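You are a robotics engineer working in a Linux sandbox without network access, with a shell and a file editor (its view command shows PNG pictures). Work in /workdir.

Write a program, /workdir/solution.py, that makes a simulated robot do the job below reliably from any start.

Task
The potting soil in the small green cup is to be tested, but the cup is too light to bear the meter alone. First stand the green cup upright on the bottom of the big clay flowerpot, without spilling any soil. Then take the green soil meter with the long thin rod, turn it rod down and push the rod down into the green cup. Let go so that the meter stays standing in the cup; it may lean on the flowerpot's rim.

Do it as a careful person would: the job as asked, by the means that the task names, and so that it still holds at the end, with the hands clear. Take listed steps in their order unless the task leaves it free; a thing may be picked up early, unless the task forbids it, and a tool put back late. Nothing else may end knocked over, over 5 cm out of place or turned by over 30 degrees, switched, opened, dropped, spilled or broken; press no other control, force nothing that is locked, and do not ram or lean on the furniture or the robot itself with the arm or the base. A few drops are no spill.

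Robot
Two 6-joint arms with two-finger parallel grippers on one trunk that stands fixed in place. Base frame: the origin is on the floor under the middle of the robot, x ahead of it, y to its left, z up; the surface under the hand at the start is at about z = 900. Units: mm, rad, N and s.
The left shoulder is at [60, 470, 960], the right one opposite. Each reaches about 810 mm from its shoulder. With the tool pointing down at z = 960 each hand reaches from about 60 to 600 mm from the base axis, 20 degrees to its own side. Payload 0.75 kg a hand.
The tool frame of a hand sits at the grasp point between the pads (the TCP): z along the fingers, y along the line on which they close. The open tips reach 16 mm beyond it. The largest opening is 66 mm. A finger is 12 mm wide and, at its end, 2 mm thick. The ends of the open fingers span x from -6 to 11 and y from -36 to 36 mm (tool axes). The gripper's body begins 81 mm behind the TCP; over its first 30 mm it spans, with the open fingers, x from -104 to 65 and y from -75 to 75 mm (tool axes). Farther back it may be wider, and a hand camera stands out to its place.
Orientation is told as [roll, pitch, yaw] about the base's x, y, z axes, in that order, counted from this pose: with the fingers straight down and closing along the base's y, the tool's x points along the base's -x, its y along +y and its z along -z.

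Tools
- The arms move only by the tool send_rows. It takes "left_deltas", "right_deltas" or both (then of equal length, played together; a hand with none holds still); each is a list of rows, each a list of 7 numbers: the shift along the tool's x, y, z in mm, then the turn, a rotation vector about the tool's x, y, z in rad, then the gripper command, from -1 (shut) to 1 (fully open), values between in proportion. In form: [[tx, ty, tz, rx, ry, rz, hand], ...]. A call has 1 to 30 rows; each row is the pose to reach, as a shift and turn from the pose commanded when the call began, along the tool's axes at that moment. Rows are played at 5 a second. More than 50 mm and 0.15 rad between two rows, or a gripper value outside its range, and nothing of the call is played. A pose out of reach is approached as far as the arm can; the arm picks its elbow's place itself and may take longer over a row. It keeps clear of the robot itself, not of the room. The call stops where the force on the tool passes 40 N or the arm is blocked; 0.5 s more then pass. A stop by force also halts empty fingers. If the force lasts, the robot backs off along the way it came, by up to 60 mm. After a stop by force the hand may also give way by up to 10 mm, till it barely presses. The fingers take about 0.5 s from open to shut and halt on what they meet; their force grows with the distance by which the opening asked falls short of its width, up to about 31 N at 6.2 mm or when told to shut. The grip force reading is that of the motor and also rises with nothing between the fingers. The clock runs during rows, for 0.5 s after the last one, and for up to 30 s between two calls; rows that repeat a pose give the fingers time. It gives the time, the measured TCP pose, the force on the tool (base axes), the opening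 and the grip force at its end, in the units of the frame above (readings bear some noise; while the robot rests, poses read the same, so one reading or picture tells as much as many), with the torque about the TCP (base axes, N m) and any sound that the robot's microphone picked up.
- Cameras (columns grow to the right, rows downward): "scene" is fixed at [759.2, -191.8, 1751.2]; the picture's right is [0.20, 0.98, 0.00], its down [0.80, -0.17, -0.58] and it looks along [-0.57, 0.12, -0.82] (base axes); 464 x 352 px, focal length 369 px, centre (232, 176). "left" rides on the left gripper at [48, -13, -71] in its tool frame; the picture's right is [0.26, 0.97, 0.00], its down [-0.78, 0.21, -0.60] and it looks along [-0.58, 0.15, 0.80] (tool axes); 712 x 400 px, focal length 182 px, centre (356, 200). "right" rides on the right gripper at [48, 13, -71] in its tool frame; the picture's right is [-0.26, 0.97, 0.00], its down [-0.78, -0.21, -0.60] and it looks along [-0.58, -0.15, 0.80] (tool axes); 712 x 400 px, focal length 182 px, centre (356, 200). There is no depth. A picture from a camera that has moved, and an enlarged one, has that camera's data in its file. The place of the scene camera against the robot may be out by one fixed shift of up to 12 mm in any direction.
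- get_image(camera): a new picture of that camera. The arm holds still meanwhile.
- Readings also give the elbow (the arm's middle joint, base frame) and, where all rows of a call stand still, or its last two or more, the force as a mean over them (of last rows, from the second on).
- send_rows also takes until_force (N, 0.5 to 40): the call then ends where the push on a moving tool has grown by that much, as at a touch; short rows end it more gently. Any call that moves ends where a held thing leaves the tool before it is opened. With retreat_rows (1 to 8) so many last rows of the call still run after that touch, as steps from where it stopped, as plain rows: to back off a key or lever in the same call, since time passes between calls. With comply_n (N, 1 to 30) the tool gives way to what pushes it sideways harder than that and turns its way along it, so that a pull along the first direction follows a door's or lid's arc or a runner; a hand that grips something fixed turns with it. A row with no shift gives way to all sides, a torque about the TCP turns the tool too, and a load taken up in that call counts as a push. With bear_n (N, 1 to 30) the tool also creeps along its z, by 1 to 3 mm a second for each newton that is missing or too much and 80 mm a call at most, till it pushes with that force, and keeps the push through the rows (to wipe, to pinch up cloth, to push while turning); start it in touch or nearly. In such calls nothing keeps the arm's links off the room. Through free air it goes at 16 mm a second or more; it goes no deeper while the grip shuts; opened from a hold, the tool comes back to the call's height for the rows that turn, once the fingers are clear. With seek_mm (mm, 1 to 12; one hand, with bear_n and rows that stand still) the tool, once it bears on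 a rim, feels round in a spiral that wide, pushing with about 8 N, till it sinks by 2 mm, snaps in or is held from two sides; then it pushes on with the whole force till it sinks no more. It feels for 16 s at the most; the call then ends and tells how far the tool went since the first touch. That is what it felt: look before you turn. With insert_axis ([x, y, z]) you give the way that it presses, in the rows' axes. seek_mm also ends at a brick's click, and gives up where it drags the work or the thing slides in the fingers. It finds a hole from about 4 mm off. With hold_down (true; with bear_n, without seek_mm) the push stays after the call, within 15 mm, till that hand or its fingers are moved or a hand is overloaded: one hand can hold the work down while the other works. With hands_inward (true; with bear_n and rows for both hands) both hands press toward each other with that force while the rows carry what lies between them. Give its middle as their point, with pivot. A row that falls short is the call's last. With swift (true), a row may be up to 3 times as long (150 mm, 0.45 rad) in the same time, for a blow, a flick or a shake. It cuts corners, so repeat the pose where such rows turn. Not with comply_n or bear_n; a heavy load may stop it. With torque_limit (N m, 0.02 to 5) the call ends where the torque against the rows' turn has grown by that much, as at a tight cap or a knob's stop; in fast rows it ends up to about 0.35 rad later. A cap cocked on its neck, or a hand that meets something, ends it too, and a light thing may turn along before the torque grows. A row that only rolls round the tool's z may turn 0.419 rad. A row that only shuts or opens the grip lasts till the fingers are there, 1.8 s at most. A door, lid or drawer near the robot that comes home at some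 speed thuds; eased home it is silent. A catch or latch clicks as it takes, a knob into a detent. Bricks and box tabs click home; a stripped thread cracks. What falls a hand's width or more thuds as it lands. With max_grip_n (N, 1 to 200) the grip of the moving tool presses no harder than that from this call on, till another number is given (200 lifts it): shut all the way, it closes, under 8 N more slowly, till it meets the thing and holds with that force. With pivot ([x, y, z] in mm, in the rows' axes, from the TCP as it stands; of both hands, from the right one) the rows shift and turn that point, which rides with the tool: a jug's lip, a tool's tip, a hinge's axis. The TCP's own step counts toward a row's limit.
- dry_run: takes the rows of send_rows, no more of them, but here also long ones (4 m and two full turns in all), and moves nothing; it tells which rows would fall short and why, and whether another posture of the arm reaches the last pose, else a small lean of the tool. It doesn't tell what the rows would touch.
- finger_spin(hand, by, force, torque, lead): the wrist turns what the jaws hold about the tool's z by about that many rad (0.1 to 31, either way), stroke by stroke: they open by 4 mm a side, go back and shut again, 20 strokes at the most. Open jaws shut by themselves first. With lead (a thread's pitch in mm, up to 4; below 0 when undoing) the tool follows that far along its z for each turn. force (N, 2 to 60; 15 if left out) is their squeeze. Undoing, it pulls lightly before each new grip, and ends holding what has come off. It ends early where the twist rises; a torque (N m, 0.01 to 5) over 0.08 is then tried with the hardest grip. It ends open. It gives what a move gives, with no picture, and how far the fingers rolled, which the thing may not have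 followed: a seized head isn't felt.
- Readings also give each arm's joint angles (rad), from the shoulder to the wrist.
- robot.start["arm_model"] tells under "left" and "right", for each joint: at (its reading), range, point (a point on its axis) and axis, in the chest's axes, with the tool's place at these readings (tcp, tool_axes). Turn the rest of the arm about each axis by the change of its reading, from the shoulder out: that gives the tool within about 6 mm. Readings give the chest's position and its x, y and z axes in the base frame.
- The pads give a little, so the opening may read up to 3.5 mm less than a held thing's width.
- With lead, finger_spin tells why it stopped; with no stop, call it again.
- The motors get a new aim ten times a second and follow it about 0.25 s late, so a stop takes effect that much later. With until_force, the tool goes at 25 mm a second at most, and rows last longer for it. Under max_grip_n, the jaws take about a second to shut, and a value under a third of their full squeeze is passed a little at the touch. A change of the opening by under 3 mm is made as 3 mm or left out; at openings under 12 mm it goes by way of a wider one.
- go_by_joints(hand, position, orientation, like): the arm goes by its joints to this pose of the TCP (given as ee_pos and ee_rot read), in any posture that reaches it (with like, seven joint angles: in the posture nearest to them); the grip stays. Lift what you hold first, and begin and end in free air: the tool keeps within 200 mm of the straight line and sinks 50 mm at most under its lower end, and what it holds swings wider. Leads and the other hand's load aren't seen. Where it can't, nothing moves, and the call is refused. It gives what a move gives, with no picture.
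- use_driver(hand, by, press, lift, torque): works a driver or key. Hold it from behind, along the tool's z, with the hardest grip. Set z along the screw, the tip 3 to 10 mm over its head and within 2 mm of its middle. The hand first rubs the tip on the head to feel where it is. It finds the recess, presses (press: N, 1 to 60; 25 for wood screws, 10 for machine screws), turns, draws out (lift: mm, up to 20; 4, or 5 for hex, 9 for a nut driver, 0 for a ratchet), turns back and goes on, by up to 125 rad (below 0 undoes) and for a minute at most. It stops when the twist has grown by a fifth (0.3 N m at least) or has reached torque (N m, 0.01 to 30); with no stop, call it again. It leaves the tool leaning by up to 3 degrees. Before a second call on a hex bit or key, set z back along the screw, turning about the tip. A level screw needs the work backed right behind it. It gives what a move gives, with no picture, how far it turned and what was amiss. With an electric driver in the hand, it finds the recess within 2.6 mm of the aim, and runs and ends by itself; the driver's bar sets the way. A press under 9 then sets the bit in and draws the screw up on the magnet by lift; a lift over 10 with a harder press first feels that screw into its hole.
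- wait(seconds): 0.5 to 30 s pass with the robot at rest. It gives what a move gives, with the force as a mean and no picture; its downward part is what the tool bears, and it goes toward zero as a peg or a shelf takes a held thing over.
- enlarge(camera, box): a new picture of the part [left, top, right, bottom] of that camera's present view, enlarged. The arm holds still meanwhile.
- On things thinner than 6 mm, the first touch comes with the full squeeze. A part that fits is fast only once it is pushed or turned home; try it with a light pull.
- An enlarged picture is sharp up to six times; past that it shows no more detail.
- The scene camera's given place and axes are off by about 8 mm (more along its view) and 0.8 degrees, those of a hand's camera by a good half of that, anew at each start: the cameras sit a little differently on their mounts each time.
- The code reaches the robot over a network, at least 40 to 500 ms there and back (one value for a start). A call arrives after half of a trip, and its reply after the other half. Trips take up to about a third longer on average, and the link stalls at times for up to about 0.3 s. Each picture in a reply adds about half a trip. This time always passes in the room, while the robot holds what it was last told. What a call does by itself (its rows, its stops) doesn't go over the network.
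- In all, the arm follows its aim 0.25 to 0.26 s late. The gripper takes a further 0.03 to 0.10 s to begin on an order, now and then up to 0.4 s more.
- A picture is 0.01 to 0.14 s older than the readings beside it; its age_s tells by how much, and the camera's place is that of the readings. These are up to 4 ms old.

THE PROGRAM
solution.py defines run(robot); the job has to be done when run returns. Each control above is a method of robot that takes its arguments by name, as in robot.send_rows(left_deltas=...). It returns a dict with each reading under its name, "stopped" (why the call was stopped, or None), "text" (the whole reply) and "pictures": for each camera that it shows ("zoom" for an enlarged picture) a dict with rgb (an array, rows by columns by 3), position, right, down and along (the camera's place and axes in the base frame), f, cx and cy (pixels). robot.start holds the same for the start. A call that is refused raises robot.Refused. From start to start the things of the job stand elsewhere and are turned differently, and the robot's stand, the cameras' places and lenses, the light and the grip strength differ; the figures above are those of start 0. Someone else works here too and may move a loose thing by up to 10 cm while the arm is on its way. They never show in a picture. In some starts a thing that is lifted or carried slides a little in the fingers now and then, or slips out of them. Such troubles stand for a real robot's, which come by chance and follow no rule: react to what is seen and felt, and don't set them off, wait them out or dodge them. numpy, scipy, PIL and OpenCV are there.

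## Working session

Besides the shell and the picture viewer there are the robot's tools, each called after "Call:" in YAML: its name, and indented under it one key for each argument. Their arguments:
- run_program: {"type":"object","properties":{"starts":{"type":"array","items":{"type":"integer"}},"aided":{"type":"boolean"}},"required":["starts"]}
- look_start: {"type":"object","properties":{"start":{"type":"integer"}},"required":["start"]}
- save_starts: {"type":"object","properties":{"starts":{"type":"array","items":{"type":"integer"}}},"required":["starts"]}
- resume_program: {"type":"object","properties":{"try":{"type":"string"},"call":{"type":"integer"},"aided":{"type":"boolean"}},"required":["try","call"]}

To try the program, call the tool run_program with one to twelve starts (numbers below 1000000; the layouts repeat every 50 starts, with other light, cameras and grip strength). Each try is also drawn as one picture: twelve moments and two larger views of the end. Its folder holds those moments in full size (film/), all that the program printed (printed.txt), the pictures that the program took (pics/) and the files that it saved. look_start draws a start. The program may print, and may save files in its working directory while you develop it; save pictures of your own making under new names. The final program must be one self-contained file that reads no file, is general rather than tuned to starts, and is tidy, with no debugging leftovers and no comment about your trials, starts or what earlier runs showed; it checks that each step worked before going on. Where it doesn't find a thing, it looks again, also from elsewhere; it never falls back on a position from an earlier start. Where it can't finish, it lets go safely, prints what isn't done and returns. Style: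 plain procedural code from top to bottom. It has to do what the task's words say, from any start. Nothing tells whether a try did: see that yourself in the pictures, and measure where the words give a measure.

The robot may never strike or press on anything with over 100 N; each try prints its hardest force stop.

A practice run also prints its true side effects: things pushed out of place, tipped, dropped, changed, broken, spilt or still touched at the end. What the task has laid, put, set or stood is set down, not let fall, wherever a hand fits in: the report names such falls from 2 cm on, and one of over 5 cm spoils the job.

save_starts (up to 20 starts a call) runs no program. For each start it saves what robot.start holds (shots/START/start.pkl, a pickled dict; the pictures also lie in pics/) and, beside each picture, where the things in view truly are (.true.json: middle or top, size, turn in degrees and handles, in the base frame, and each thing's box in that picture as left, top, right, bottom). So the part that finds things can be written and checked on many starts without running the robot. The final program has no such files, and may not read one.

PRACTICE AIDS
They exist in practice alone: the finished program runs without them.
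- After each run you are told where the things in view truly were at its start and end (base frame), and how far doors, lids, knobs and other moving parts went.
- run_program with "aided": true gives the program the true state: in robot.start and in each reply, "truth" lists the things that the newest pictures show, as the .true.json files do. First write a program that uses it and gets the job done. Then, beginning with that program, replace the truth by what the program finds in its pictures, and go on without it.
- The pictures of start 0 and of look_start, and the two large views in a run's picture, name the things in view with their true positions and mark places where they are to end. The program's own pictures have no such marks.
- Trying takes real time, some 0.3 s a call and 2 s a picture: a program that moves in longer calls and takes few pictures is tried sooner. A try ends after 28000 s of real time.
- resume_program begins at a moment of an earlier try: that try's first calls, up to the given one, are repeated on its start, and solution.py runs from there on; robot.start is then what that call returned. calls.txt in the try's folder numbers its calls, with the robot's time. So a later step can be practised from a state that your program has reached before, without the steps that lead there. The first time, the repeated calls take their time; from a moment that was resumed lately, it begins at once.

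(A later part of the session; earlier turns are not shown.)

```bash
cd /workdir; ls runs/005_start9; cat > dev/show.py <<'E'
import pickle,sys,cv2,numpy as np
def mont(ims,n,out):
    h=max(i.shape[0] for i in ims); w=max(i.shape[1] for i in ims)
    ims=[np.pad(i,((0,h-i.shape[0]),(0,w-i.shape[1]),(0,0))) for i in ims]
    while len(ims)%n: ims.append(ims[0]*0)
    cv2.imwrite(out,np.vstack([np.hstack(ims[i:i+n]) for i in range(0,len(ims),n)]))
if __name__=='__main__':
    L=pickle.load(open(sys.argv[1]+'/log.pkl','rb'))
    print([(i,l['tag']) for i,l in enumerate(L)])
    ims=[]
    for i in sys.argv[4:]:
        im=L[int(i)]['pic']['rgb'][:,:,::-1]
        im=(255*(im/255.)**float(sys.argv[3])).astype(np.uint8).copy()
        cv2.putText(im,i+' '+L[int(i)]['tag'],(5,20),0,0.6,(0,255,255),2); ims.append(im)
    mont(ims,int(sys.argv[2]),'dev/m.png')
E
python3 dev/show.py runs/005_start9 4 0.55 0 1 2 3 5 8 9
```

```text
calls.txt
film
film.png
log.pkl
pics
printed.txt
solution.py
[(0, 'pot'), (1, 'cup'), (2, 'met'), (3, 'grip0'), (4, 'open'), (5, 'shut'), (6, 'shut'), (7, 'half'), (8, 'grip90'), (9, 'grip-90'), (10, 'v-40,0'), (11, 'v-40,-20'), (12, 'v-40,-40'), (13, 'v-40,-20'), (14, 'v40,0'), (15, 'v-120,0')]
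```

View /workdir/dev/m.png

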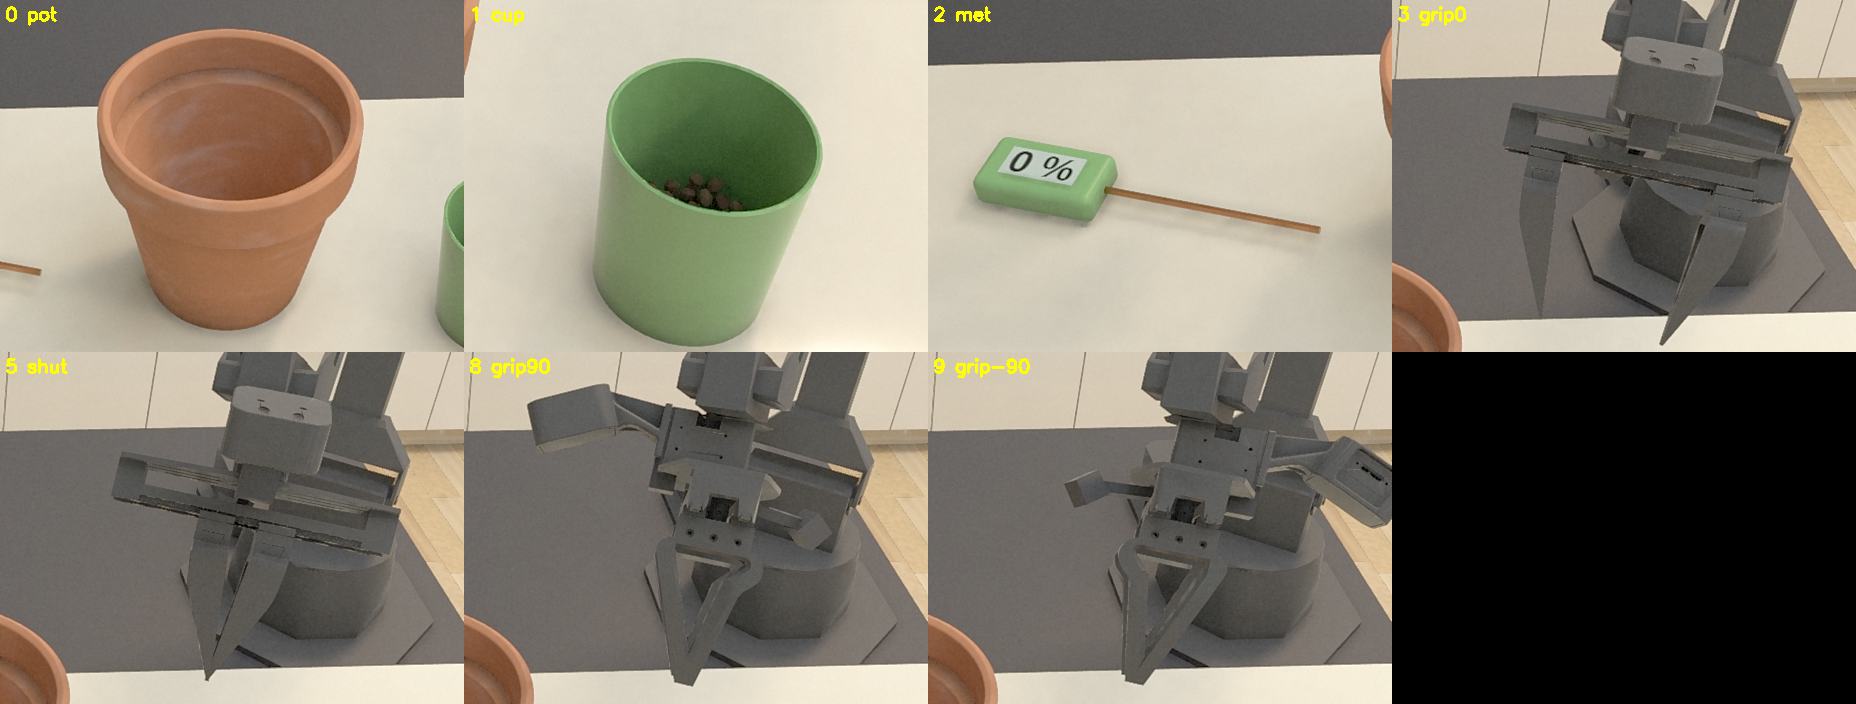

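```bash
cd /workdir; cat > dev/rect.py <<'E'
import pickle,sys,cv2,numpy as np
sys.path.insert(0,'dev')
from show import mont
from scipy.spatial.transform import Rotation as Ro
L=pickle.load(open('runs/005_start9/log.pkl','rb'))
D=np.diag([-1.,1,-1])
ims=[]
for i,ax in [(3,1),(5,1),(8,0),(9,0)]:
    l=L[i]; p=l['pic']; P=np.array(l['S']['left_ee_pos']); R=Ro.from_euler('xyz',l['S']['left_ee_rot']).as_matrix()@D
    k=3.5
    a,b=np.meshgrid(np.arange(-130,110,1/k),np.arange(-160,40,1/k))
    W=P+a[...,None]*R[:,ax]+b[...,None]*R[:,2]-p['position']
    z=W@p['along']; u=p['cx']+p['f']*(W@p['right'])/z; v=p['cy']+p['f']*(W@p['down'])/z
    im=cv2.remap((255*(p['rgb'][:,:,::-1]/255.)**0.5).astype(np.uint8),u.astype('f4')-.5,v.astype('f4')-.5,cv2.INTER_CUBIC)
    for x in range(-120,110,20):
        cv2.line(im,(int((x+130)*k),0),(int((x+130)*k),999),(0,200,255) if x else (0,0,255),1); cv2.putText(im,str(x),(int((x+130)*k),12),0,.45,(255,0,0),1)
    for y in range(-160,40,20):
        cv2.line(im,(0,int((y+160)*k)),(999,int((y+160)*k)),(0,200,255) if y else (0,0,255),1); cv2.putText(im,str(y),(0,int((y+160)*k)),0,.45,(255,0,0),1)
    ims.append(im)
mont(ims,2,'dev/m.png')
E
python3 dev/rect.py
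```

```text
(no output)
```

View /workdir/dev/m.png

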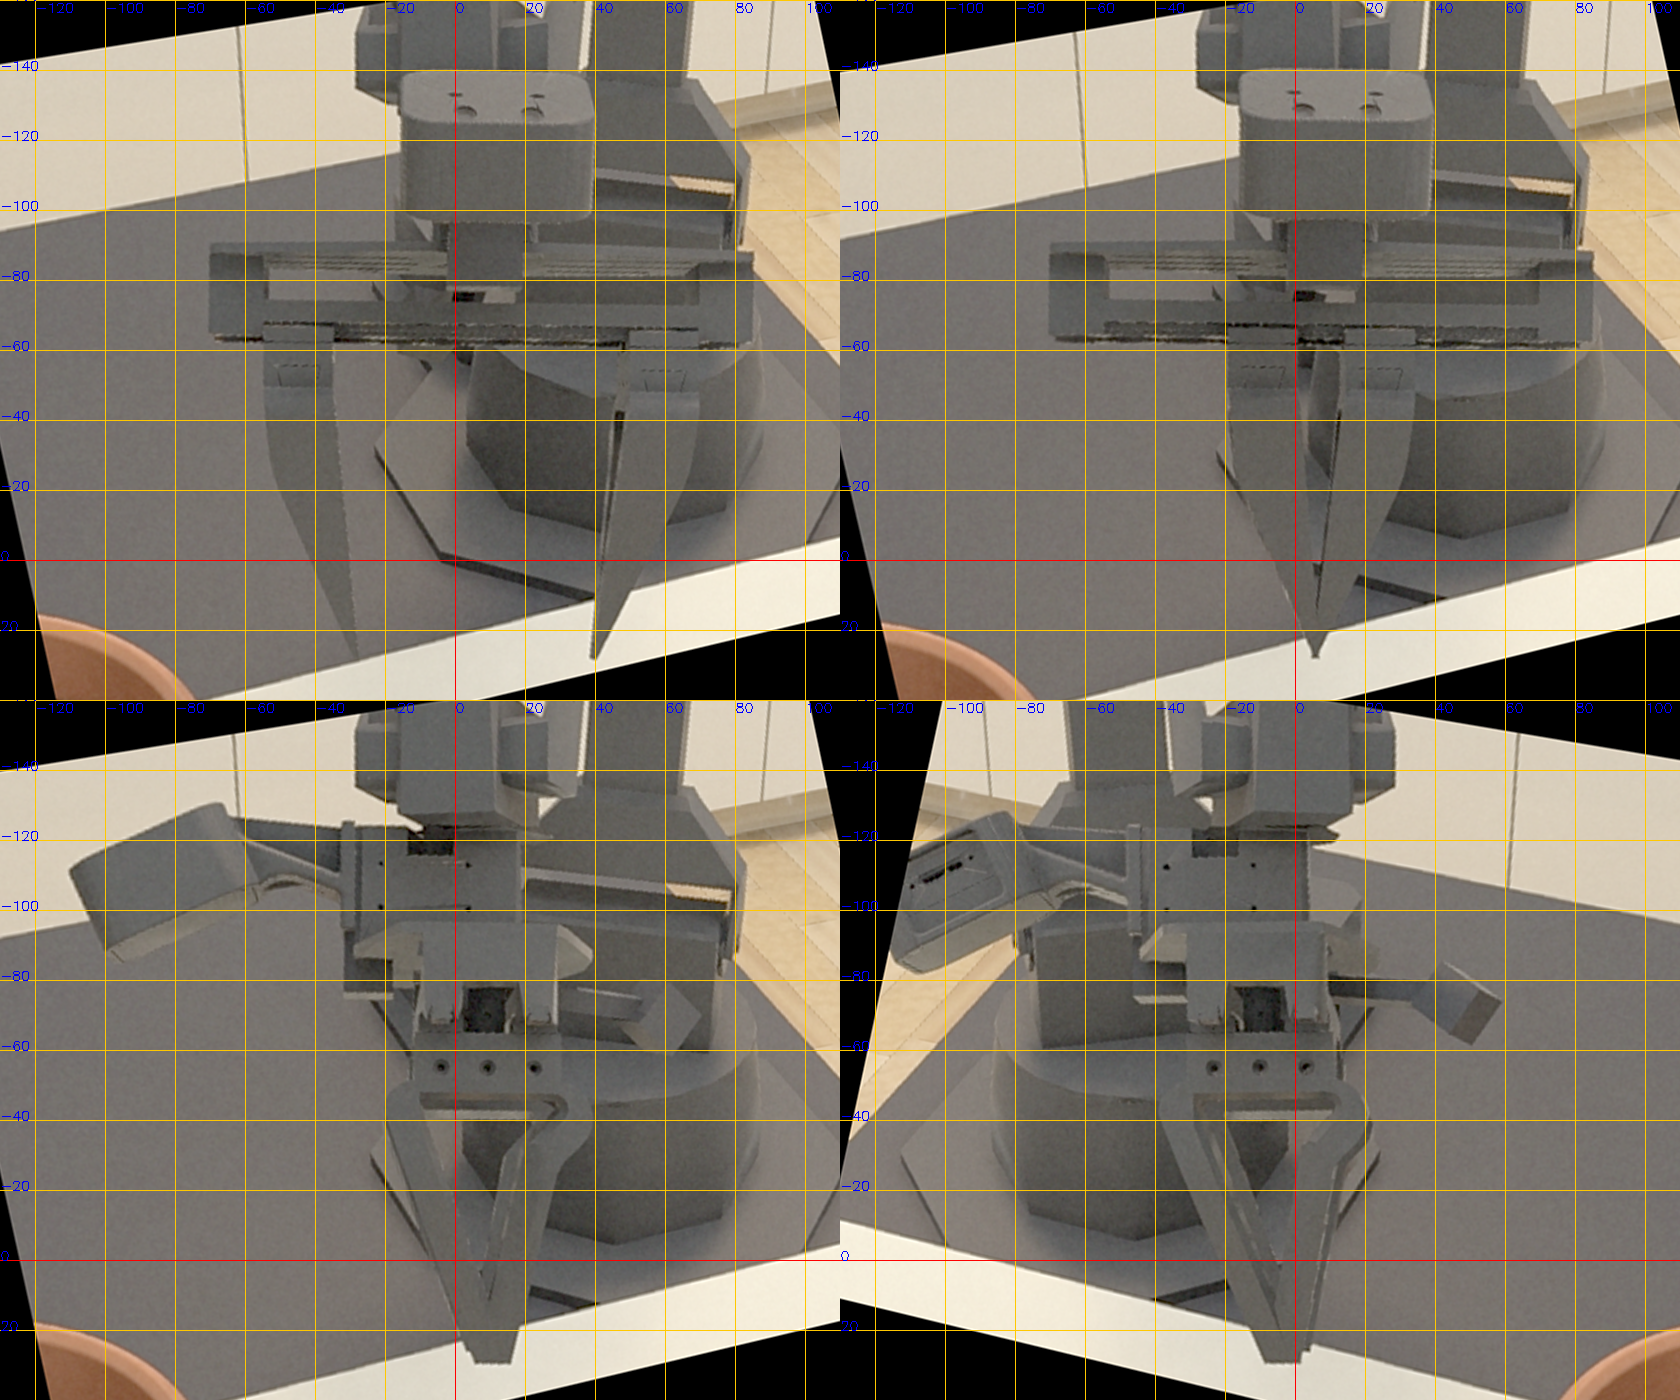

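```bash
cd /workdir; cat > dev/vis0.py <<'E'
import numpy as np, cv2
from scipy import ndimage
from scipy.optimize import least_squares
from scipy.spatial.transform import Rotation as Ro
def project(cam,P):
    d=np.asarray(P,float)-cam['position']
    z=np.maximum(d@cam['along'],5.0)
    return np.stack([cam['cx']+cam['f']*(d@cam['right'])/z, cam['cy']+cam['f']*(d@cam['down'])/z],-1)
def masks(rgb):
    im=cv2.GaussianBlur(rgb.astype(np.float32),(0,0),0.8)
    r,g,b=im[...,0],im[...,1],im[...,2]
    green=(g>1.13*r+3)&(g>1.25*b+3)
    clay=(r>1.55*g+4)&(r>1.9*b+4)
    dark=(im.max(2)<70)&~green&~clay
    return dict(green=green,clay=clay,dark=dark)
def edge_points(rgb,mask,reach=2.5):
    m=mask.astype(np.uint8)
    cs,_=cv2.findContours(m,cv2.RETR_EXTERNAL,cv2.CHAIN_APPROX_NONE)
    p=np.vstack([c[:,0] for c in cs]).astype(float)
    h,w=m.shape
    p=p[(p[:,0]>2)&(p[:,1]>2)&(p[:,0]<w-3)&(p[:,1]<h-3)]
    f=np.zeros_like(m); cv2.drawContours(f,cs,-1,1,-1)
    s=cv2.GaussianBlur(f.astype(np.float32),(0,0),1.5)
    gy,gx=np.gradient(s); i=p.astype(int)
    n=-np.c_[gx[i[:,1],i[:,0]],gy[i[:,1],i[:,0]]]; n/=np.linalg.norm(n,axis=1,keepdims=True)+1e-9
    t=np.linspace(-reach,reach,11)+0.5
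    q=p[:,None]+t[None,:,None]*n[:,None]
    c=cv2.remap(rgb.astype(np.float32),q[...,0].astype('f4'),q[...,1].astype('f4'),cv2.INTER_LINEAR,borderMode=cv2.BORDER_REPLICATE)
    d=c[:,0]-c[:,-1]
    a=np.clip(((c-c[:,-1:])*d[:,None]).sum(2)/((d*d).sum(1)[:,None]+1e-6),0,1)
    off=t[0]+(a.sum(1)-0.5)*(t[1]-t[0])
    return p+off[:,None]*n+0.5,n,c[:,-1]
def hull_dist(uv,pts):
    h=uv[cv2.convexHull(uv.astype(np.float32),returnPoints=False)[:,0]]
    e=np.roll(h,-1,0)-h
    n=np.c_[e[:,1],-e[:,0]]/(np.linalg.norm(e,axis=1,keepdims=True)+1e-9)
    return (pts@n.T-(h*n).sum(1)).max(1)
def sil_dist(cam,parts,pts):
    return np.min([hull_dist(project(cam,p),pts) for p in parts],0)
A=np.linspace(0,2*np.pi,72,endpoint=False)
def ring(r,z): return np.c_[r*np.cos(A),r*np.sin(A),np.full(len(A),z)]
def draw(im,cam,parts,col=(0,255,255),k=1):
    for p in parts:
        uv=(project(cam,p)*k-0.5).astype(np.float32)
        cv2.polylines(im,[np.round(cv2.convexHull(uv)*16).astype(np.int32)],True,col,1,cv2.LINE_AA,4)
def biggest(mask,at=None):
    n,l,st,c=cv2.connectedComponentsWithStats(mask.astype(np.uint8))
    return l==1+np.argmax(st[1:,4])
E
cat > dev/shape.py <<'E'
import sys,pickle,json; sys.path.insert(0,'dev')
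from vis0 import *
from show import mont
from PIL import Image
np.set_printoptions(precision=2,suppress=True,linewidth=200)
L=pickle.load(open('runs/005_start9/log.pkl','rb'))
def load(f):
    d={k:np.array(v) for k,v in json.load(open(f+'.json')).items()}; d['rgb']=np.array(Image.open(f+'.png').convert('RGB')); return d
P8=[load(f'runs/004_start8/pics/00{i}_zoom') for i in (3,1,2)]
P9=[L[i]['pic'] for i in range(3)]
tr={8:[(333,40,92),(415,225,-161),(366,-236,-102)],9:[(382,111,-1),(423,276,33),(360,-113,75)]}
def pot(s): return [np.vstack([ring(s[0]-1.5,0),ring(s[0],2),ring(s[1],s[2])]),np.vstack([ring(s[3]-2,s[2]),ring(s[3],s[2]+3),ring(77.5,s[4]),ring(s[5],140)])]
def cup(s):
    top=ring(s[1],85); k=1+(s[2]/s[1])*np.clip(np.cos(A),0,1)**s[3]; top[:,:2]*=k[:,None]
    return [np.vstack([ring(s[0],0),top])]
def met(s):
    o=[]
    for x in(-110+s[1],s[0]-s[1]):
        for y in (-22+s[1],22-s[1]):
            for z in (s[1],22-s[1]):
                u=Ro.random(150,random_state=1).apply([0,0,1.]); o.append(u*s[1]+[x,y,z])
    return [np.vstack(o)]
ims=[]
for k,(fn,s0,col) in enumerate([(pot,[50,68,105,73,136,75],'clay'),(cup,[34,38,4,4],'green'),(met,[-35,4],'green')]):
    pics=[P8[k],P9[k]]
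    pts=[edge_points(p['rgb'],biggest(masks(p['rgb'])[col]))[0] for p in pics]
    def parts(x,j):
        t=tr[8+j][k]; R=Ro.from_euler('z',t[2],degrees=True)
        return [R.apply(p)+[t[0],t[1],900]+x[3*j:3*j+3] for p in fn(x[6:])]
    def res(x): return np.concatenate([sil_dist(pics[j],parts(x,j),pts[j]) for j in(0,1)]+[x[:6]/10])
    x=np.r_[np.zeros(6),s0]
    for fs in (10,2,.7):
        r=least_squares(res,x,loss='soft_l1',f_scale=fs,diff_step=None); x=r.x
    print(x,np.percentile(abs(r.fun),[50,90]))
    for j in (0,1):
        im=pics[j]['rgb'][:,:,::-1].copy(); draw(im,pics[j],parts(x,j))
        if k==0:
            t=tr[8+j][0]
            for rr,z in[(70,140),(67.5,112),(61,104),(45,8)]: draw(im,pics[j],[ring(rr,z)+[t[0],t[1],900]+x[3*j:3*j+3]],(255,255,0))
        if k==2:
            t=tr[8+j][2]; draw(im,pics[j],[Ro.from_euler('z',t[2],degrees=True).apply([[a,b,c] for a in(-35,110) for b in (-1.8,1.8) for c in (9.2,12.8)])+[t[0],t[1],900]+x[3*j:3*j+3]],(255,255,0))
        ims.append(im)
mont([cv2.resize(i,None,fx=1.3,fy=1.3) for i in ims[::2]+ims[1::2]],3,'dev/m.png')
E
python3 dev/shape.py
```

```text
[ -7.77 -12.45   2.18  15.35  -4.8    0.21  49.96  69.49 106.66  76.04 137.36  77.09] [0.35 1.02]
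[ -2.08  -9.33   6.74  33.15 -11.33  19.92  27.29  37.53   0.29   0.01] [ 4.69 11.3 ]
[ -8.62 -13.77  -0.21  10.25  -7.26  -6.61 -29.75   6.03] [0.17 0.46]/workdir/dev/shape.py:14: RuntimeWarning: divide by zero encountered in power
  top=ring(s[1],85); k=1+(s[2]/s[1])*np.clip(np.cos(A),0,1)**s[3]; top[:,:2]*=k[:,None]
/workdir/dev/shape.py:29: RuntimeWarning: invalid value encountered in matmul
  return [R.apply(p)+[t[0],t[1],900]+x[3*j:3*j+3] for p in fn(x[6:])]
/workdir/dev/vis0.py:34: RuntimeWarning: overflow encountered in cast
  h=uv[cv2.convexHull(uv.astype(np.float32),returnPoints=False)[:,0]]
```

View /workdir/dev/m.png

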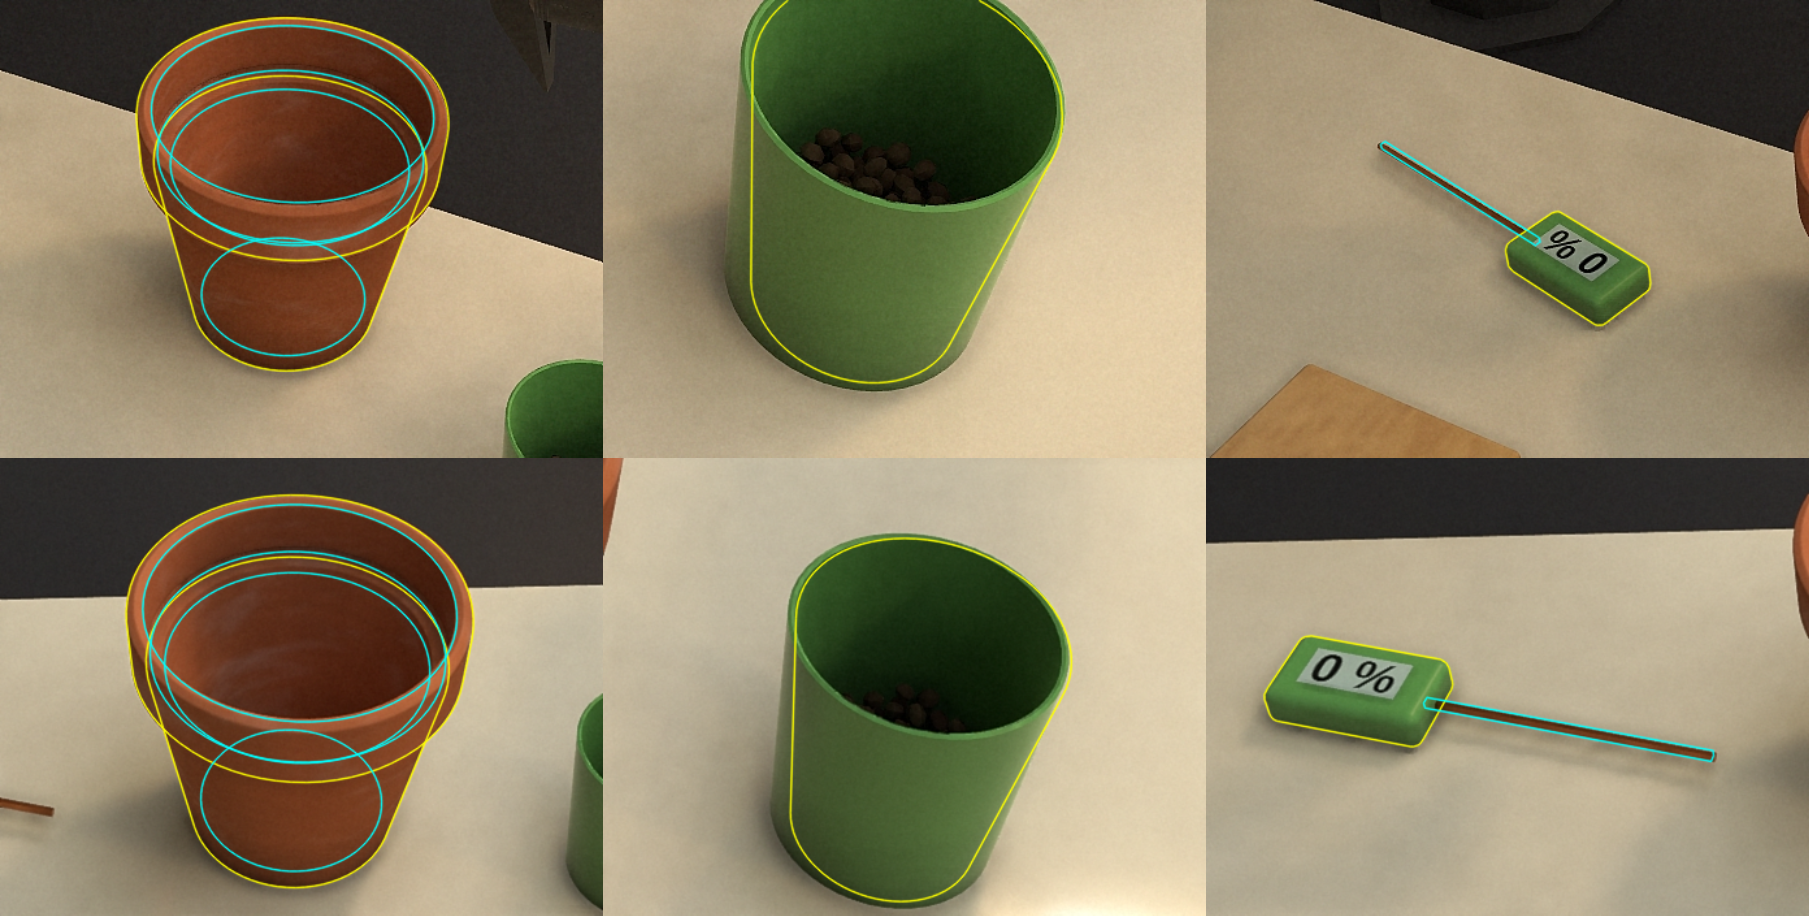

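```bash
cd /workdir; cat > dev/shape2.py <<'E'
import sys,pickle,json; sys.path.insert(0,'dev')
from vis0 import *
from show import mont
from PIL import Image
np.set_printoptions(precision=2,suppress=True,linewidth=200)
L=pickle.load(open('runs/005_start9/log.pkl','rb'))
def load(f):
    d={k:np.array(v) for k,v in json.load(open(f+'.json')).items()}; d['rgb']=np.array(Image.open(f+'.png').convert('RGB')); return d
pics=[load('runs/004_start8/pics/001_zoom'),L[1]['pic']]
tr=[(415,225,-161),(423,276,33)]
def cup(s,e,sg):
    top=ring(38,85); k=1+(s[1]/38)*np.clip(sg*np.cos(A),0,1)**e; top[:,:2]*=k[:,None]
    return [np.vstack([ring(s[0],0),top])]
pts=[edge_points(p['rgb'],biggest(masks(p['rgb'])['green']))[0] for p in pics]
for e in(2,4,8):
  for sg in(1,-1):
    def parts(x,j):
        t=tr[j]; R=Ro.from_euler('z',t[2],degrees=True)
        return [R.apply(p)+[t[0],t[1],900]+x[3*j:3*j+3] for p in cup(x[6:],e,sg)]
    def res(x): return np.concatenate([sil_dist(pics[j],parts(x,j),pts[j]) for j in(0,1)]+[x[:6]/10])
    x=np.r_[np.zeros(6),34,4]
    for fs in (10,2,.7):
        r=least_squares(res,x,loss='soft_l1',f_scale=fs); x=r.x
    print(e,sg,x,np.percentile(abs(r.fun),[50,90]))
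E
python3 dev/shape2.py;  python3 dev/show.py runs/005_start9 3 0.7 4 6 7 10 11 12 13 14 15
```

```text
2 1 [ 10.63  -8.93  22.22  52.99 -19.72  41.88  25.75  -4.86] [ 2.66 11.45]
2 -1 [  8.59  -9.08  19.63  48.46 -18.34  36.74  25.95   0.89] [ 3.11 12.12]
4 1 [  9.83  -8.98  21.03  53.08 -19.68  41.96  25.77  -7.75] [ 2.68 11.41]
4 -1 [  8.36  -9.1   19.41  47.58 -17.74  35.44  26.     1.71] [ 3.   11.73]
8 1 [  9.76  -8.98  20.86  53.21 -19.72  42.11  25.76 -26.28] [ 2.69 11.37]
8 -1 [  8.68  -9.06  19.72  48.02 -17.99  35.94  25.95   1.89] [ 2.9  11.56]
[(0, 'pot'), (1, 'cup'), (2, 'met'), (3, 'grip0'), (4, 'open'), (5, 'shut'), (6, 'shut'), (7, 'half'), (8, 'grip90'), (9, 'grip-90'), (10, 'v-40,0'), (11, 'v-40,-20'), (12, 'v-40,-40'), (13, 'v-40,-20'), (14, 'v40,0'), (15, 'v-120,0')]
```

View /workdir/dev/m.png

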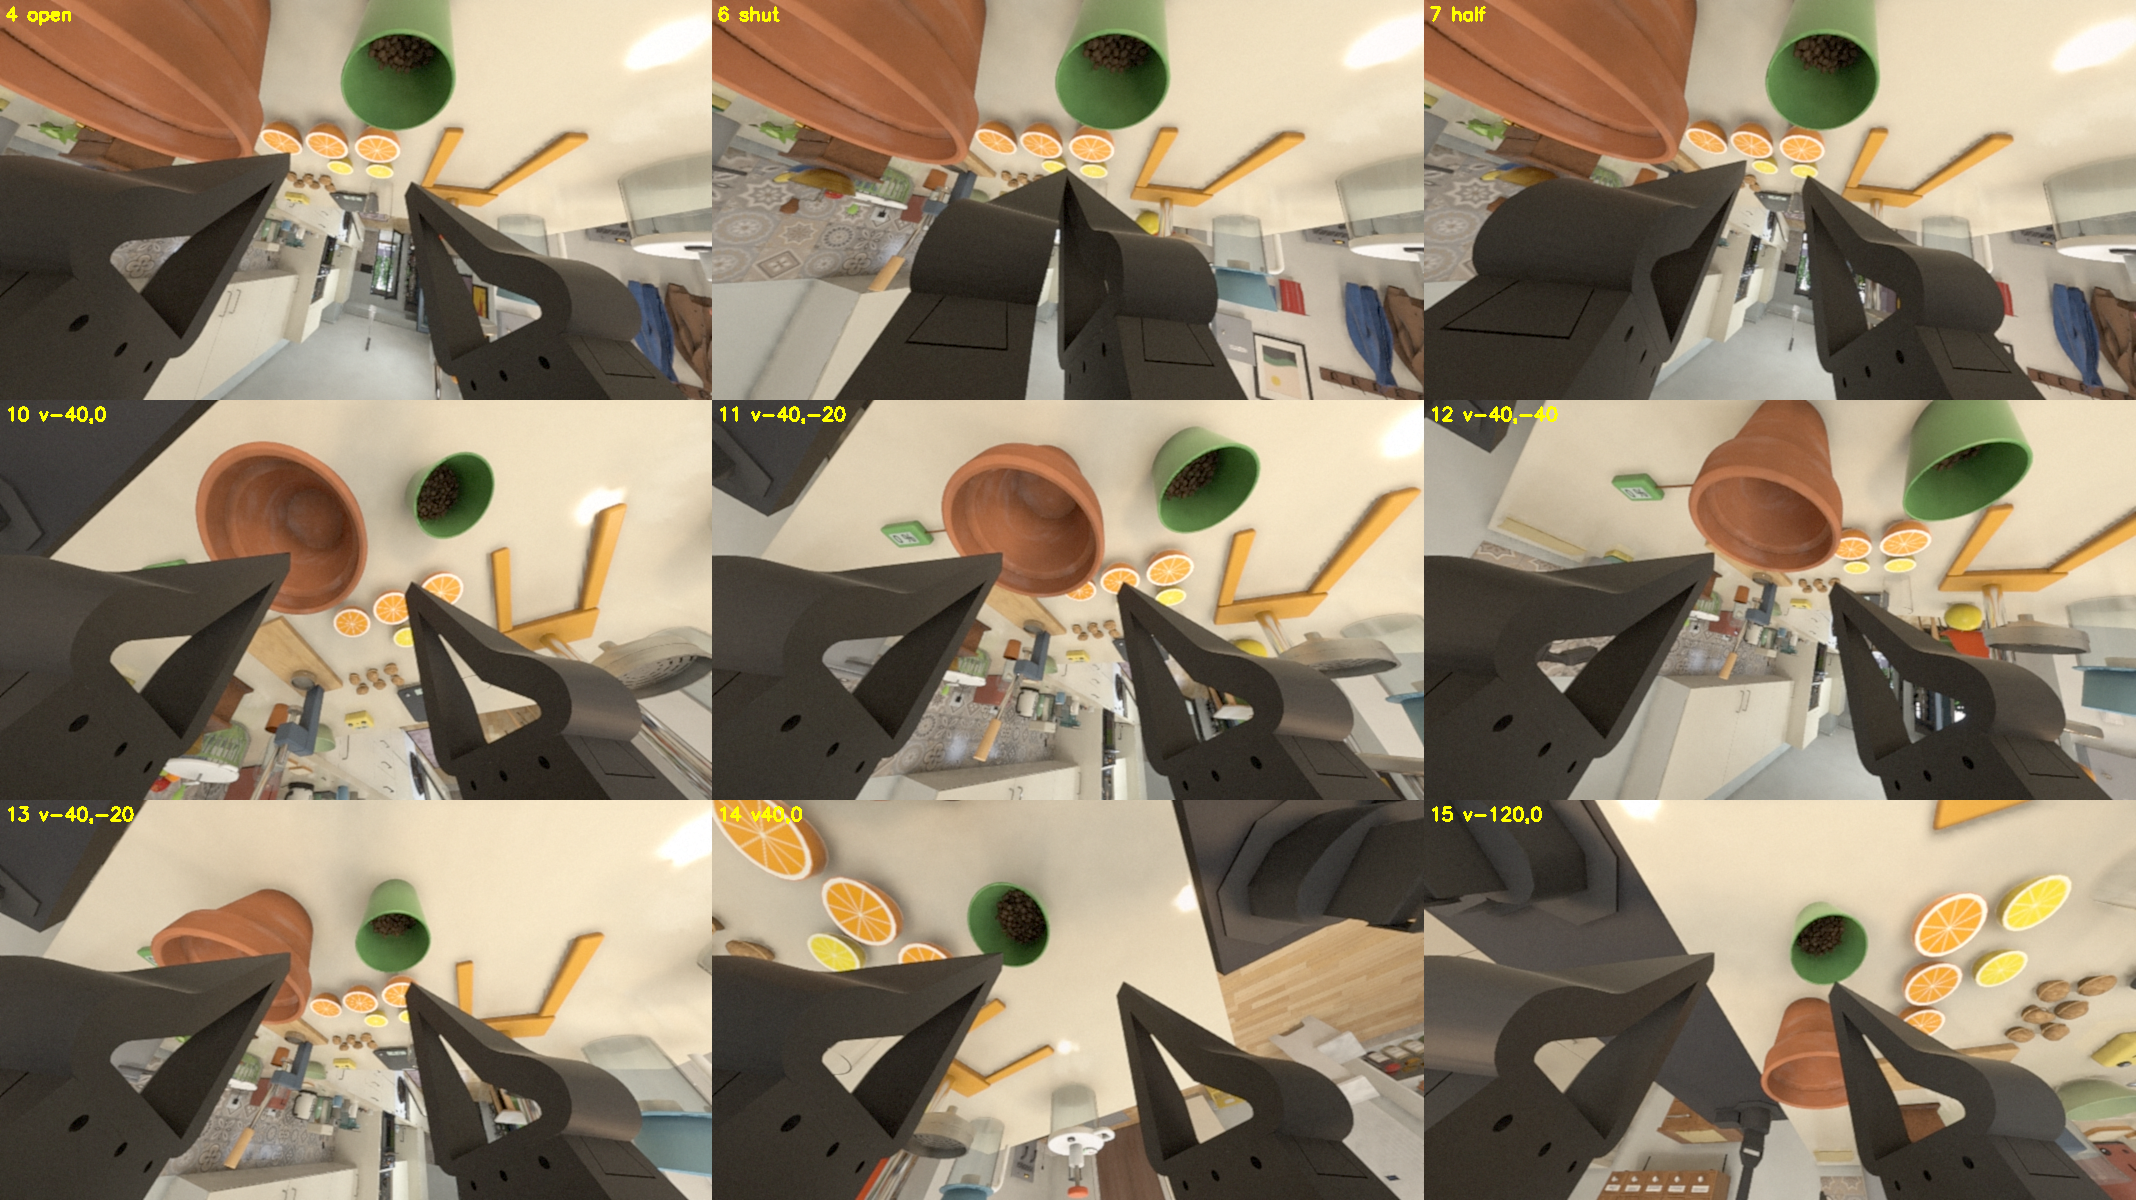

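```bash
cd /workdir; cat > dev/col.py <<'E'
import sys,pickle,json; sys.path.insert(0,'dev')
from vis0 import *
np.set_printoptions(precision=2,suppress=True,linewidth=200)
def T(s):
    o={}
    for c in ['scene','left','right']:
        for t in json.load(open(f'shots/{s}/pics/000_{c}.true.json'))['things']: o.setdefault(t['name'],t)
    return o
if __name__=='__main__':
  for s in range(0,40,2):
    d=pickle.load(open(f'shots/{s}/start.pkl','rb')); p=d['pictures']['scene']
    th={t['name']:t for t in json.load(open(f'shots/{s}/pics/000_scene.true.json'))['things']}
    im=cv2.GaussianBlur(p['rgb'].astype('f4'),(0,0),.7)+4
    gr=np.log(im[...,1]/im[...,0]); gb=np.log(im[...,1]/im[...,2])
    o=f'{s}'
    b=th['soil cup']['box']; sl=np.s_[max(b[1]-8,0):b[3]+8,max(b[0]-8,0):b[2]+8]
    br=im[sl][...,1]>np.percentile(im[sl][...,1],70)
    t=np.median(gr[sl][br]),np.median(gb[sl][br]); o+=f' table {t[0]:.2f} {t[1]:.2f} {np.median(im[sl][br],0)}'
    for n,sg in [('soil cup',1),('soil moisture meter',1),('clay plant pot',-1),('orange half',-1)]:
        if n not in th or 'box' not in th[n]: continue
        b=th[n]['box']; sl=np.s_[b[1]:b[3],b[0]:b[2]]
        m=ndimage.binary_erosion(sg*(gr[sl]-t[0])>(0.1 if sg>0 else .25),iterations=2)
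        if m.sum()>3: o+=f' |{n[:6]} gr {np.percentile(gr[sl][m],[3,50,97])} gb {np.percentile(gb[sl][m],[3,50,97])}'
    print(o)
E
python3 dev/col.py | sed 's/  */ /g'
```

```text
0 table -0.09 0.19 [171.89 157.3 130.84] |soil c gr [0.13 0.31 0.55] gb [0.55 0.76 1.13] |soil m gr [0.05 0.27 0.38] gb [0.12 0.5 0.68] |clay p gr [-0.86 -0.67 -0.51] gb [0.36 0.56 0.74] |orange gr [-0.53 -0.48 -0.4 ] gb [0.84 1.34 2.05]Traceback (most recent call last):
  File "/workdir/dev/col.py", line 16, in <module>
    b=th['soil cup']['box']; sl=np.s_[max(b[1]-8,0):b[3]+8,max(b[0]-8,0):b[2]+8]
      ~~~~~~~~~~~~~~^^^^^^^
KeyError: 'box'
```

```bash
cd /workdir; sed -i "s/th={t\['name'\]:t for t in \(.*\)\['things'\]}/th={t['name']:t for t in \1['things'] if 'box' in t}/; s/o.setdefault(t\['name'\],t)/('centre' in t) and o.setdefault(t['name'],t)/" dev/col.py; python3 dev/col.py | sed 's/  */ /g; s/0\././g'
```

```text
0 table -.09 .19 [171.89 157.3 13.84] |soil c gr [.13 .31 .55] gb [.55 .76 1.13] |soil m gr [.05 .27 .38] gb [.12 .5 .68] |clay p gr [-.86 -.67 -.51] gb [.36 .56 .74] |orange gr [-.53 -.48 -.4 ] gb [.84 1.34 2.05]
2 table -.09 .19 [191.53 175.95 145.53] |soil c gr [.09 .44 .52] gb [.43 .76 1.14] |soil m gr [.06 .3 .39] gb [.15 .54 .73] |clay p gr [-.77 -.63 -.53] gb [.36 .51 .65] |orange gr [-.53 -.47 -.39] gb [.79 1.3 2.57]
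4 table -.08 .18 [207.08 191.13 159.27] |soil c gr [.15 .42 .69] gb [.5 .77 1.19] |soil m gr [.06 .34 .43] gb [.1 .6 .69] |clay p gr [-.89 -.66 -.52] gb [.36 .56 .79] |orange gr [-.51 -.49 -.35] gb [.94 1.8 2.49]
6 table -.08 .18 [199.07 183.09 151.99] |soil c gr [.14 .43 .63] gb [.49 .77 1.22] |soil m gr [.07 .32 .41] gb [.11 .59 .68] |clay p gr [-.87 -.63 -.52] gb [.34 .5 .71]
8 table -.10 .19 [201.24 183.89 151.87] |soil c gr [.14 .4 .62] gb [.53 .76 1.15] |soil m gr [.04 .3 .4 ] gb [.11 .64 .73] |clay p gr [-.81 -.66 -.53] gb [.39 .57 .73] |orange gr [-.53 -.51 -.37] gb [.97 2.38 3.14]
10 table -.06 .18 [187.56 176.83 149.46] |soil c gr [.17 .45 .62] gb [.49 .76 1.13] |soil m gr [.09 .31 .42] gb [.12 .52 .68] |clay p gr [-.79 -.62 -.49] gb [.35 .52 .67] |orange gr [-.5 -.47 -.35] gb [.91 1.65 2.33]
12 table -.13 .25 [234.13 206.24 16.91] |soil c gr [.09 .31 .53] gb [.55 .93 1.26] |soil m gr [.03 .2 .34] gb [.19 .46 .73] |clay p gr [-.99 -.69 -.55] gb [.43 .6 .92] |orange gr [-.53 -.48 -.39] gb [.86 1.2 1.71]
14 table .01 .12 [191.82 193.27 171.94] |soil c gr [.26 .34 .86] gb [.48 .59 1.1 ] |soil m gr [.16 .39 .48] gb [.04 .53 .61] |clay p gr [-.8 -.54 -.45] gb [.34 .53 .67] |orange gr [-.43 -.37 -.3 ] gb [.69 1.23 2.14]
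16 table -.11 .21 [20.38 179.12 145.53] |soil c gr [.11 .23 .59] gb [.54 .71 1.21] |soil m gr [.04 .3 .39] gb [.12 .68 .75] |clay p gr [-.86 -.69 -.54] gb [.4 .61 .77] |orange gr [-.56 -.52 -.39] gb [.68 1.76 2.45]
18 table -.11 .21 [209.6 189.5 155.06] |soil c gr [.11 .22 .55] gb [.57 .7 1.22] |soil m gr [.03 .26 .35] gb [.15 .61 .71] |clay p gr [-.88 -.68 -.56] gb [.4 .58 .75]
20 table -.06 .17 [147.36 138.08 115.12] |soil c gr [.18 .36 .69] gb [.49 .67 1.13] |soil m gr [.07 .33 .42] gb [.11 .58 .69] |clay p gr [-.78 -.63 -.51] gb [.32 .51 .62]
22 table -.09 .21 [213.22 194.97 157.86] |soil c gr [.11 .36 .48] gb [.49 .81 1.12] |soil m gr [.07 .32 .41] gb [.14 .61 .76] |clay p gr [-.89 -.65 -.53] gb [.41 .55 .78] |orange gr [-.53 -.49 -.37] gb [.96 1.74 2.64]
24 table -.06 .19 [163.51 153.88 126.95] |soil c gr [.16 .44 .52] gb [.48 .76 .87] |soil m gr [.08 .32 .41] gb [.13 .6 .73] |clay p gr [-.73 -.64 -.53] gb [.41 .57 .67] |orange gr [-.57 -.46 -.37] gb [.67 1.08 1.75]
26 table -.07 .16 [217.49 202.38 171.73] |soil c gr [.2 .31 .61] gb [.52 .64 1.09] |soil m gr [.09 .31 .42] gb [.09 .5 .68] |clay p gr [-.78 -.63 -.5 ] gb [.34 .52 .64] |orange gr [-.49 -.45 -.34] gb [.81 1.39 2.14]
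28 table -.13 .20 [198.47 174.18 142.84] |soil c gr [.12 .23 .62] gb [.55 .69 1.25] |soil m gr [.04 .25 .34] gb [.11 .58 .7 ] |clay p gr [-1.09 -.72 -.58] gb [.39 .62 .93] |orange gr [-.57 -.51 -.43] gb [.74 1.24 2.08]
30 table -.07 .18 [184.19 172.79 145.35] |soil c gr [.16 .33 .69] gb [.49 .7 1.18] |soil m gr [.09 .32 .41] gb [.1 .57 .67] |clay p gr [-.88 -.64 -.5 ] gb [.37 .57 .8 ] |orange gr [-.52 -.47 -.36] gb [.91 1.46 2.02]
32 table -.10 .22 [216.58 195.62 157.06] |soil c gr [.15 .24 .54] gb [.5 .72 1.15] |soil m gr [.05 .26 .37] gb [.12 .49 .8 ] |clay p gr [-.93 -.67 -.51] gb [.38 .61 .84] |orange gr [-.48 -.45 -.37] gb [.87 1.08 1.3 ]
34 table -.09 .22 [187.83 169.69 134.67] |soil c gr [.07 .19 .45] gb [.52 .77 1.07] |soil m gr [.05 .3 .4 ] gb [.17 .68 .81] |clay p gr [-.91 -.67 -.53] gb [.4 .62 .85] |orange gr [-.54 -.52 -.38] gb [.8 2.05 2.74]
36 table -.08 .20 [202.87 188.69 156.31] |soil c gr [.18 .41 .63] gb [.55 .76 1.1 ] |soil m gr [.08 .3 .41] gb [.13 .49 .71] |clay p gr [-.79 -.63 -.51] gb [.39 .56 .74] |orange gr [-.49 -.45 -.35] gb [.86 1.33 2.18]
38 table -.08 .19 [194.42 179.4 149.17] |soil c gr [.14 .44 .58] gb [.47 .76 1.02] |soil m gr [.07 .32 .4 ] gb [.1 .6 .74] |clay p gr [-.73 -.63 -.53] gb [.37 .53 .64] |orange gr [-.54 -.51 -.37] gb [.99 1.95 2.78]
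```

```bash
cd /workdir; python3 - <<'E'
s=open('dev/vis0.py').read()
a=s.index('def masks'); b=s.index('def edge_points')
s=s[:a]+'''def masks(rgb):
    im=cv2.GaussianBlur(rgb.astype(np.float32),(0,0),0.8)+4
    gr=np.log(im[...,1]/im[...,0]); gb=np.log(im[...,1]/im[...,2])
    pale=(im[...,1]>110)&(im.max(2)<245)&(abs(gr+0.07)<0.12)&(abs(gb-0.18)<0.15)
    if pale.sum()>500: gr-=np.median(gr[pale]); gb-=np.median(gb[pale])
    else: gr+=0.08; gb-=0.19
    green=(gr>0.11)&(gb>0.14)&(im[...,1]-im[...,2]>6)
    clay=(gr<-0.34)&(gb>0.05)&(gb<0.85)&(im[...,0]-im[...,1]>14)
    dark=(im.max(2)<70)&~green&~clay
    return dict(green=green,clay=clay,dark=dark)
'''+s[b:]
open('dev/vis0.py','w').write(s)
E
python3 dev/shape2.py
```

```text
2 1 [  4.55 -10.21  18.56  28.85 -10.45  17.01  32.3    0.09] [0.6  2.67]
2 -1 [  4.08 -10.3   17.99  26.54  -9.1   13.78  32.34   1.54] [0.49 2.44]
4 1 [  4.52 -10.21  18.53  28.77 -10.44  16.94  32.3    0.21] [0.6  2.69]
4 -1 [  4.38 -10.23  18.37  27.35  -9.55  14.9   32.32   1.35] [0.52 2.46]
8 1 [  4.55 -10.21  18.56  28.78 -10.45  16.95  32.3    0.38] [0.6  2.69]
8 -1 [  4.39 -10.22  18.39  27.81  -9.82  15.55  32.33   1.28] [0.53 2.52]
```

```bash
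cd /workdir; cat > dev/shape2.py <<'E'
import sys,pickle,json; sys.path.insert(0,'dev')
from vis0 import *
from show import mont
from PIL import Image
np.set_printoptions(precision=2,suppress=True,linewidth=200)
L=pickle.load(open('runs/005_start9/log.pkl','rb'))
def load(f):
    d={k:np.array(v) for k,v in json.load(open(f+'.json')).items()}; d['rgb']=np.array(Image.open(f+'.png').convert('RGB')); return d
pics=[load('runs/004_start8/pics/001_zoom'),L[1]['pic']]
tr=[(415,225,-161),(423,276,33)]
def cup(s,e,sg):
    top=ring(38,85); c=np.clip(np.cos(A-np.radians(sg)),0,1)**e; top[:,:2]*=(1+s[1]/38*c)[:,None]; top[:,2]+=s[2]*c
    return [np.vstack([ring(s[0],0),top])]
pts=[edge_points(p['rgb'],biggest(masks(p['rgb'])['green']))[0] for p in pics]
best=1e9
for e in(2,4,8):
  for sg in(0,90,180,270):
    def parts(x,j):
        t=tr[j]; R=Ro.from_euler('z',t[2],degrees=True)
        return [R.apply(p)+[t[0],t[1],900]+x[3*j:3*j+3] for p in cup(x[6:],e,sg)]
    def res(x): return np.concatenate([sil_dist(pics[j],parts(x,j),pts[j]) for j in(0,1)]+[x[:6]/10])
    x=np.r_[np.zeros(6),34,4,0]
    for fs in (10,2,.7):
        r=least_squares(res,x,loss='soft_l1',f_scale=fs); x=r.x
    print(e,sg,x,np.percentile(abs(r.fun),[50,90]))
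    if r.cost<best:
        best=r.cost; ims=[]
        for j in (0,1):
            im=pics[j]['rgb'][:,:,::-1].copy(); draw(im,pics[j],parts(x,j))
            for q in pts[j][::3]: im[int(q[1]),int(q[0])]=(0,0,255)
            ims.append(cv2.resize(im,None,fx=1.6,fy=1.6))
mont(ims,2,'dev/m.png')
E
python3 dev/shape2.py
```

```text
2 0 [  5.68 -10.13  20.1   29.35 -10.66  17.63  32.22   0.03  -2.42] [0.61 2.61]
2 90 [  3.43 -10.19  17.06  29.79 -10.92  18.48  32.3    0.7   -1.61] [0.57 2.4 ]
2 180 [  3.74 -10.36  17.59  26.59  -9.12  13.98  32.37   2.26  -1.37] [0.39 2.61]
2 270 [  6.99 -10.13  22.1   29.3  -10.62  17.48  32.2    0.37  -2.84] [0.47 2.59]
4 0 [  5.17 -10.16  19.4   29.14 -10.58  17.36  32.25  -0.01  -3.58] [0.62 2.64]
4 90 [  3.37 -10.18  16.96  29.62 -10.79  18.16  32.29   0.8   -1.65] [0.56 2.42]
4 180 [  4.3  -10.24  18.28  27.37  -9.55  15.    32.33   2.28  -1.57] [0.49 2.46]
4 270 [  5.71 -10.26  20.37  29.   -10.48  17.16  32.27   0.63  -2.99] [0.46 2.61]
8 0 [  4.64 -10.2   18.66  28.87 -10.48  17.05  32.29   0.18  -2.76] [0.61 2.68]
8 90 [  3.44 -10.18  17.04  29.43 -10.69  17.84  32.29   0.8   -1.55] [0.58 2.43]
8 180 [  4.36 -10.23  18.36  27.84  -9.83  15.64  32.33   2.55  -2.1 ] [0.52 2.48]
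8 270 [  4.23 -10.4   18.35  28.61 -10.31  16.75  32.36   1.02  -3.26] [0.45 2.65]
```

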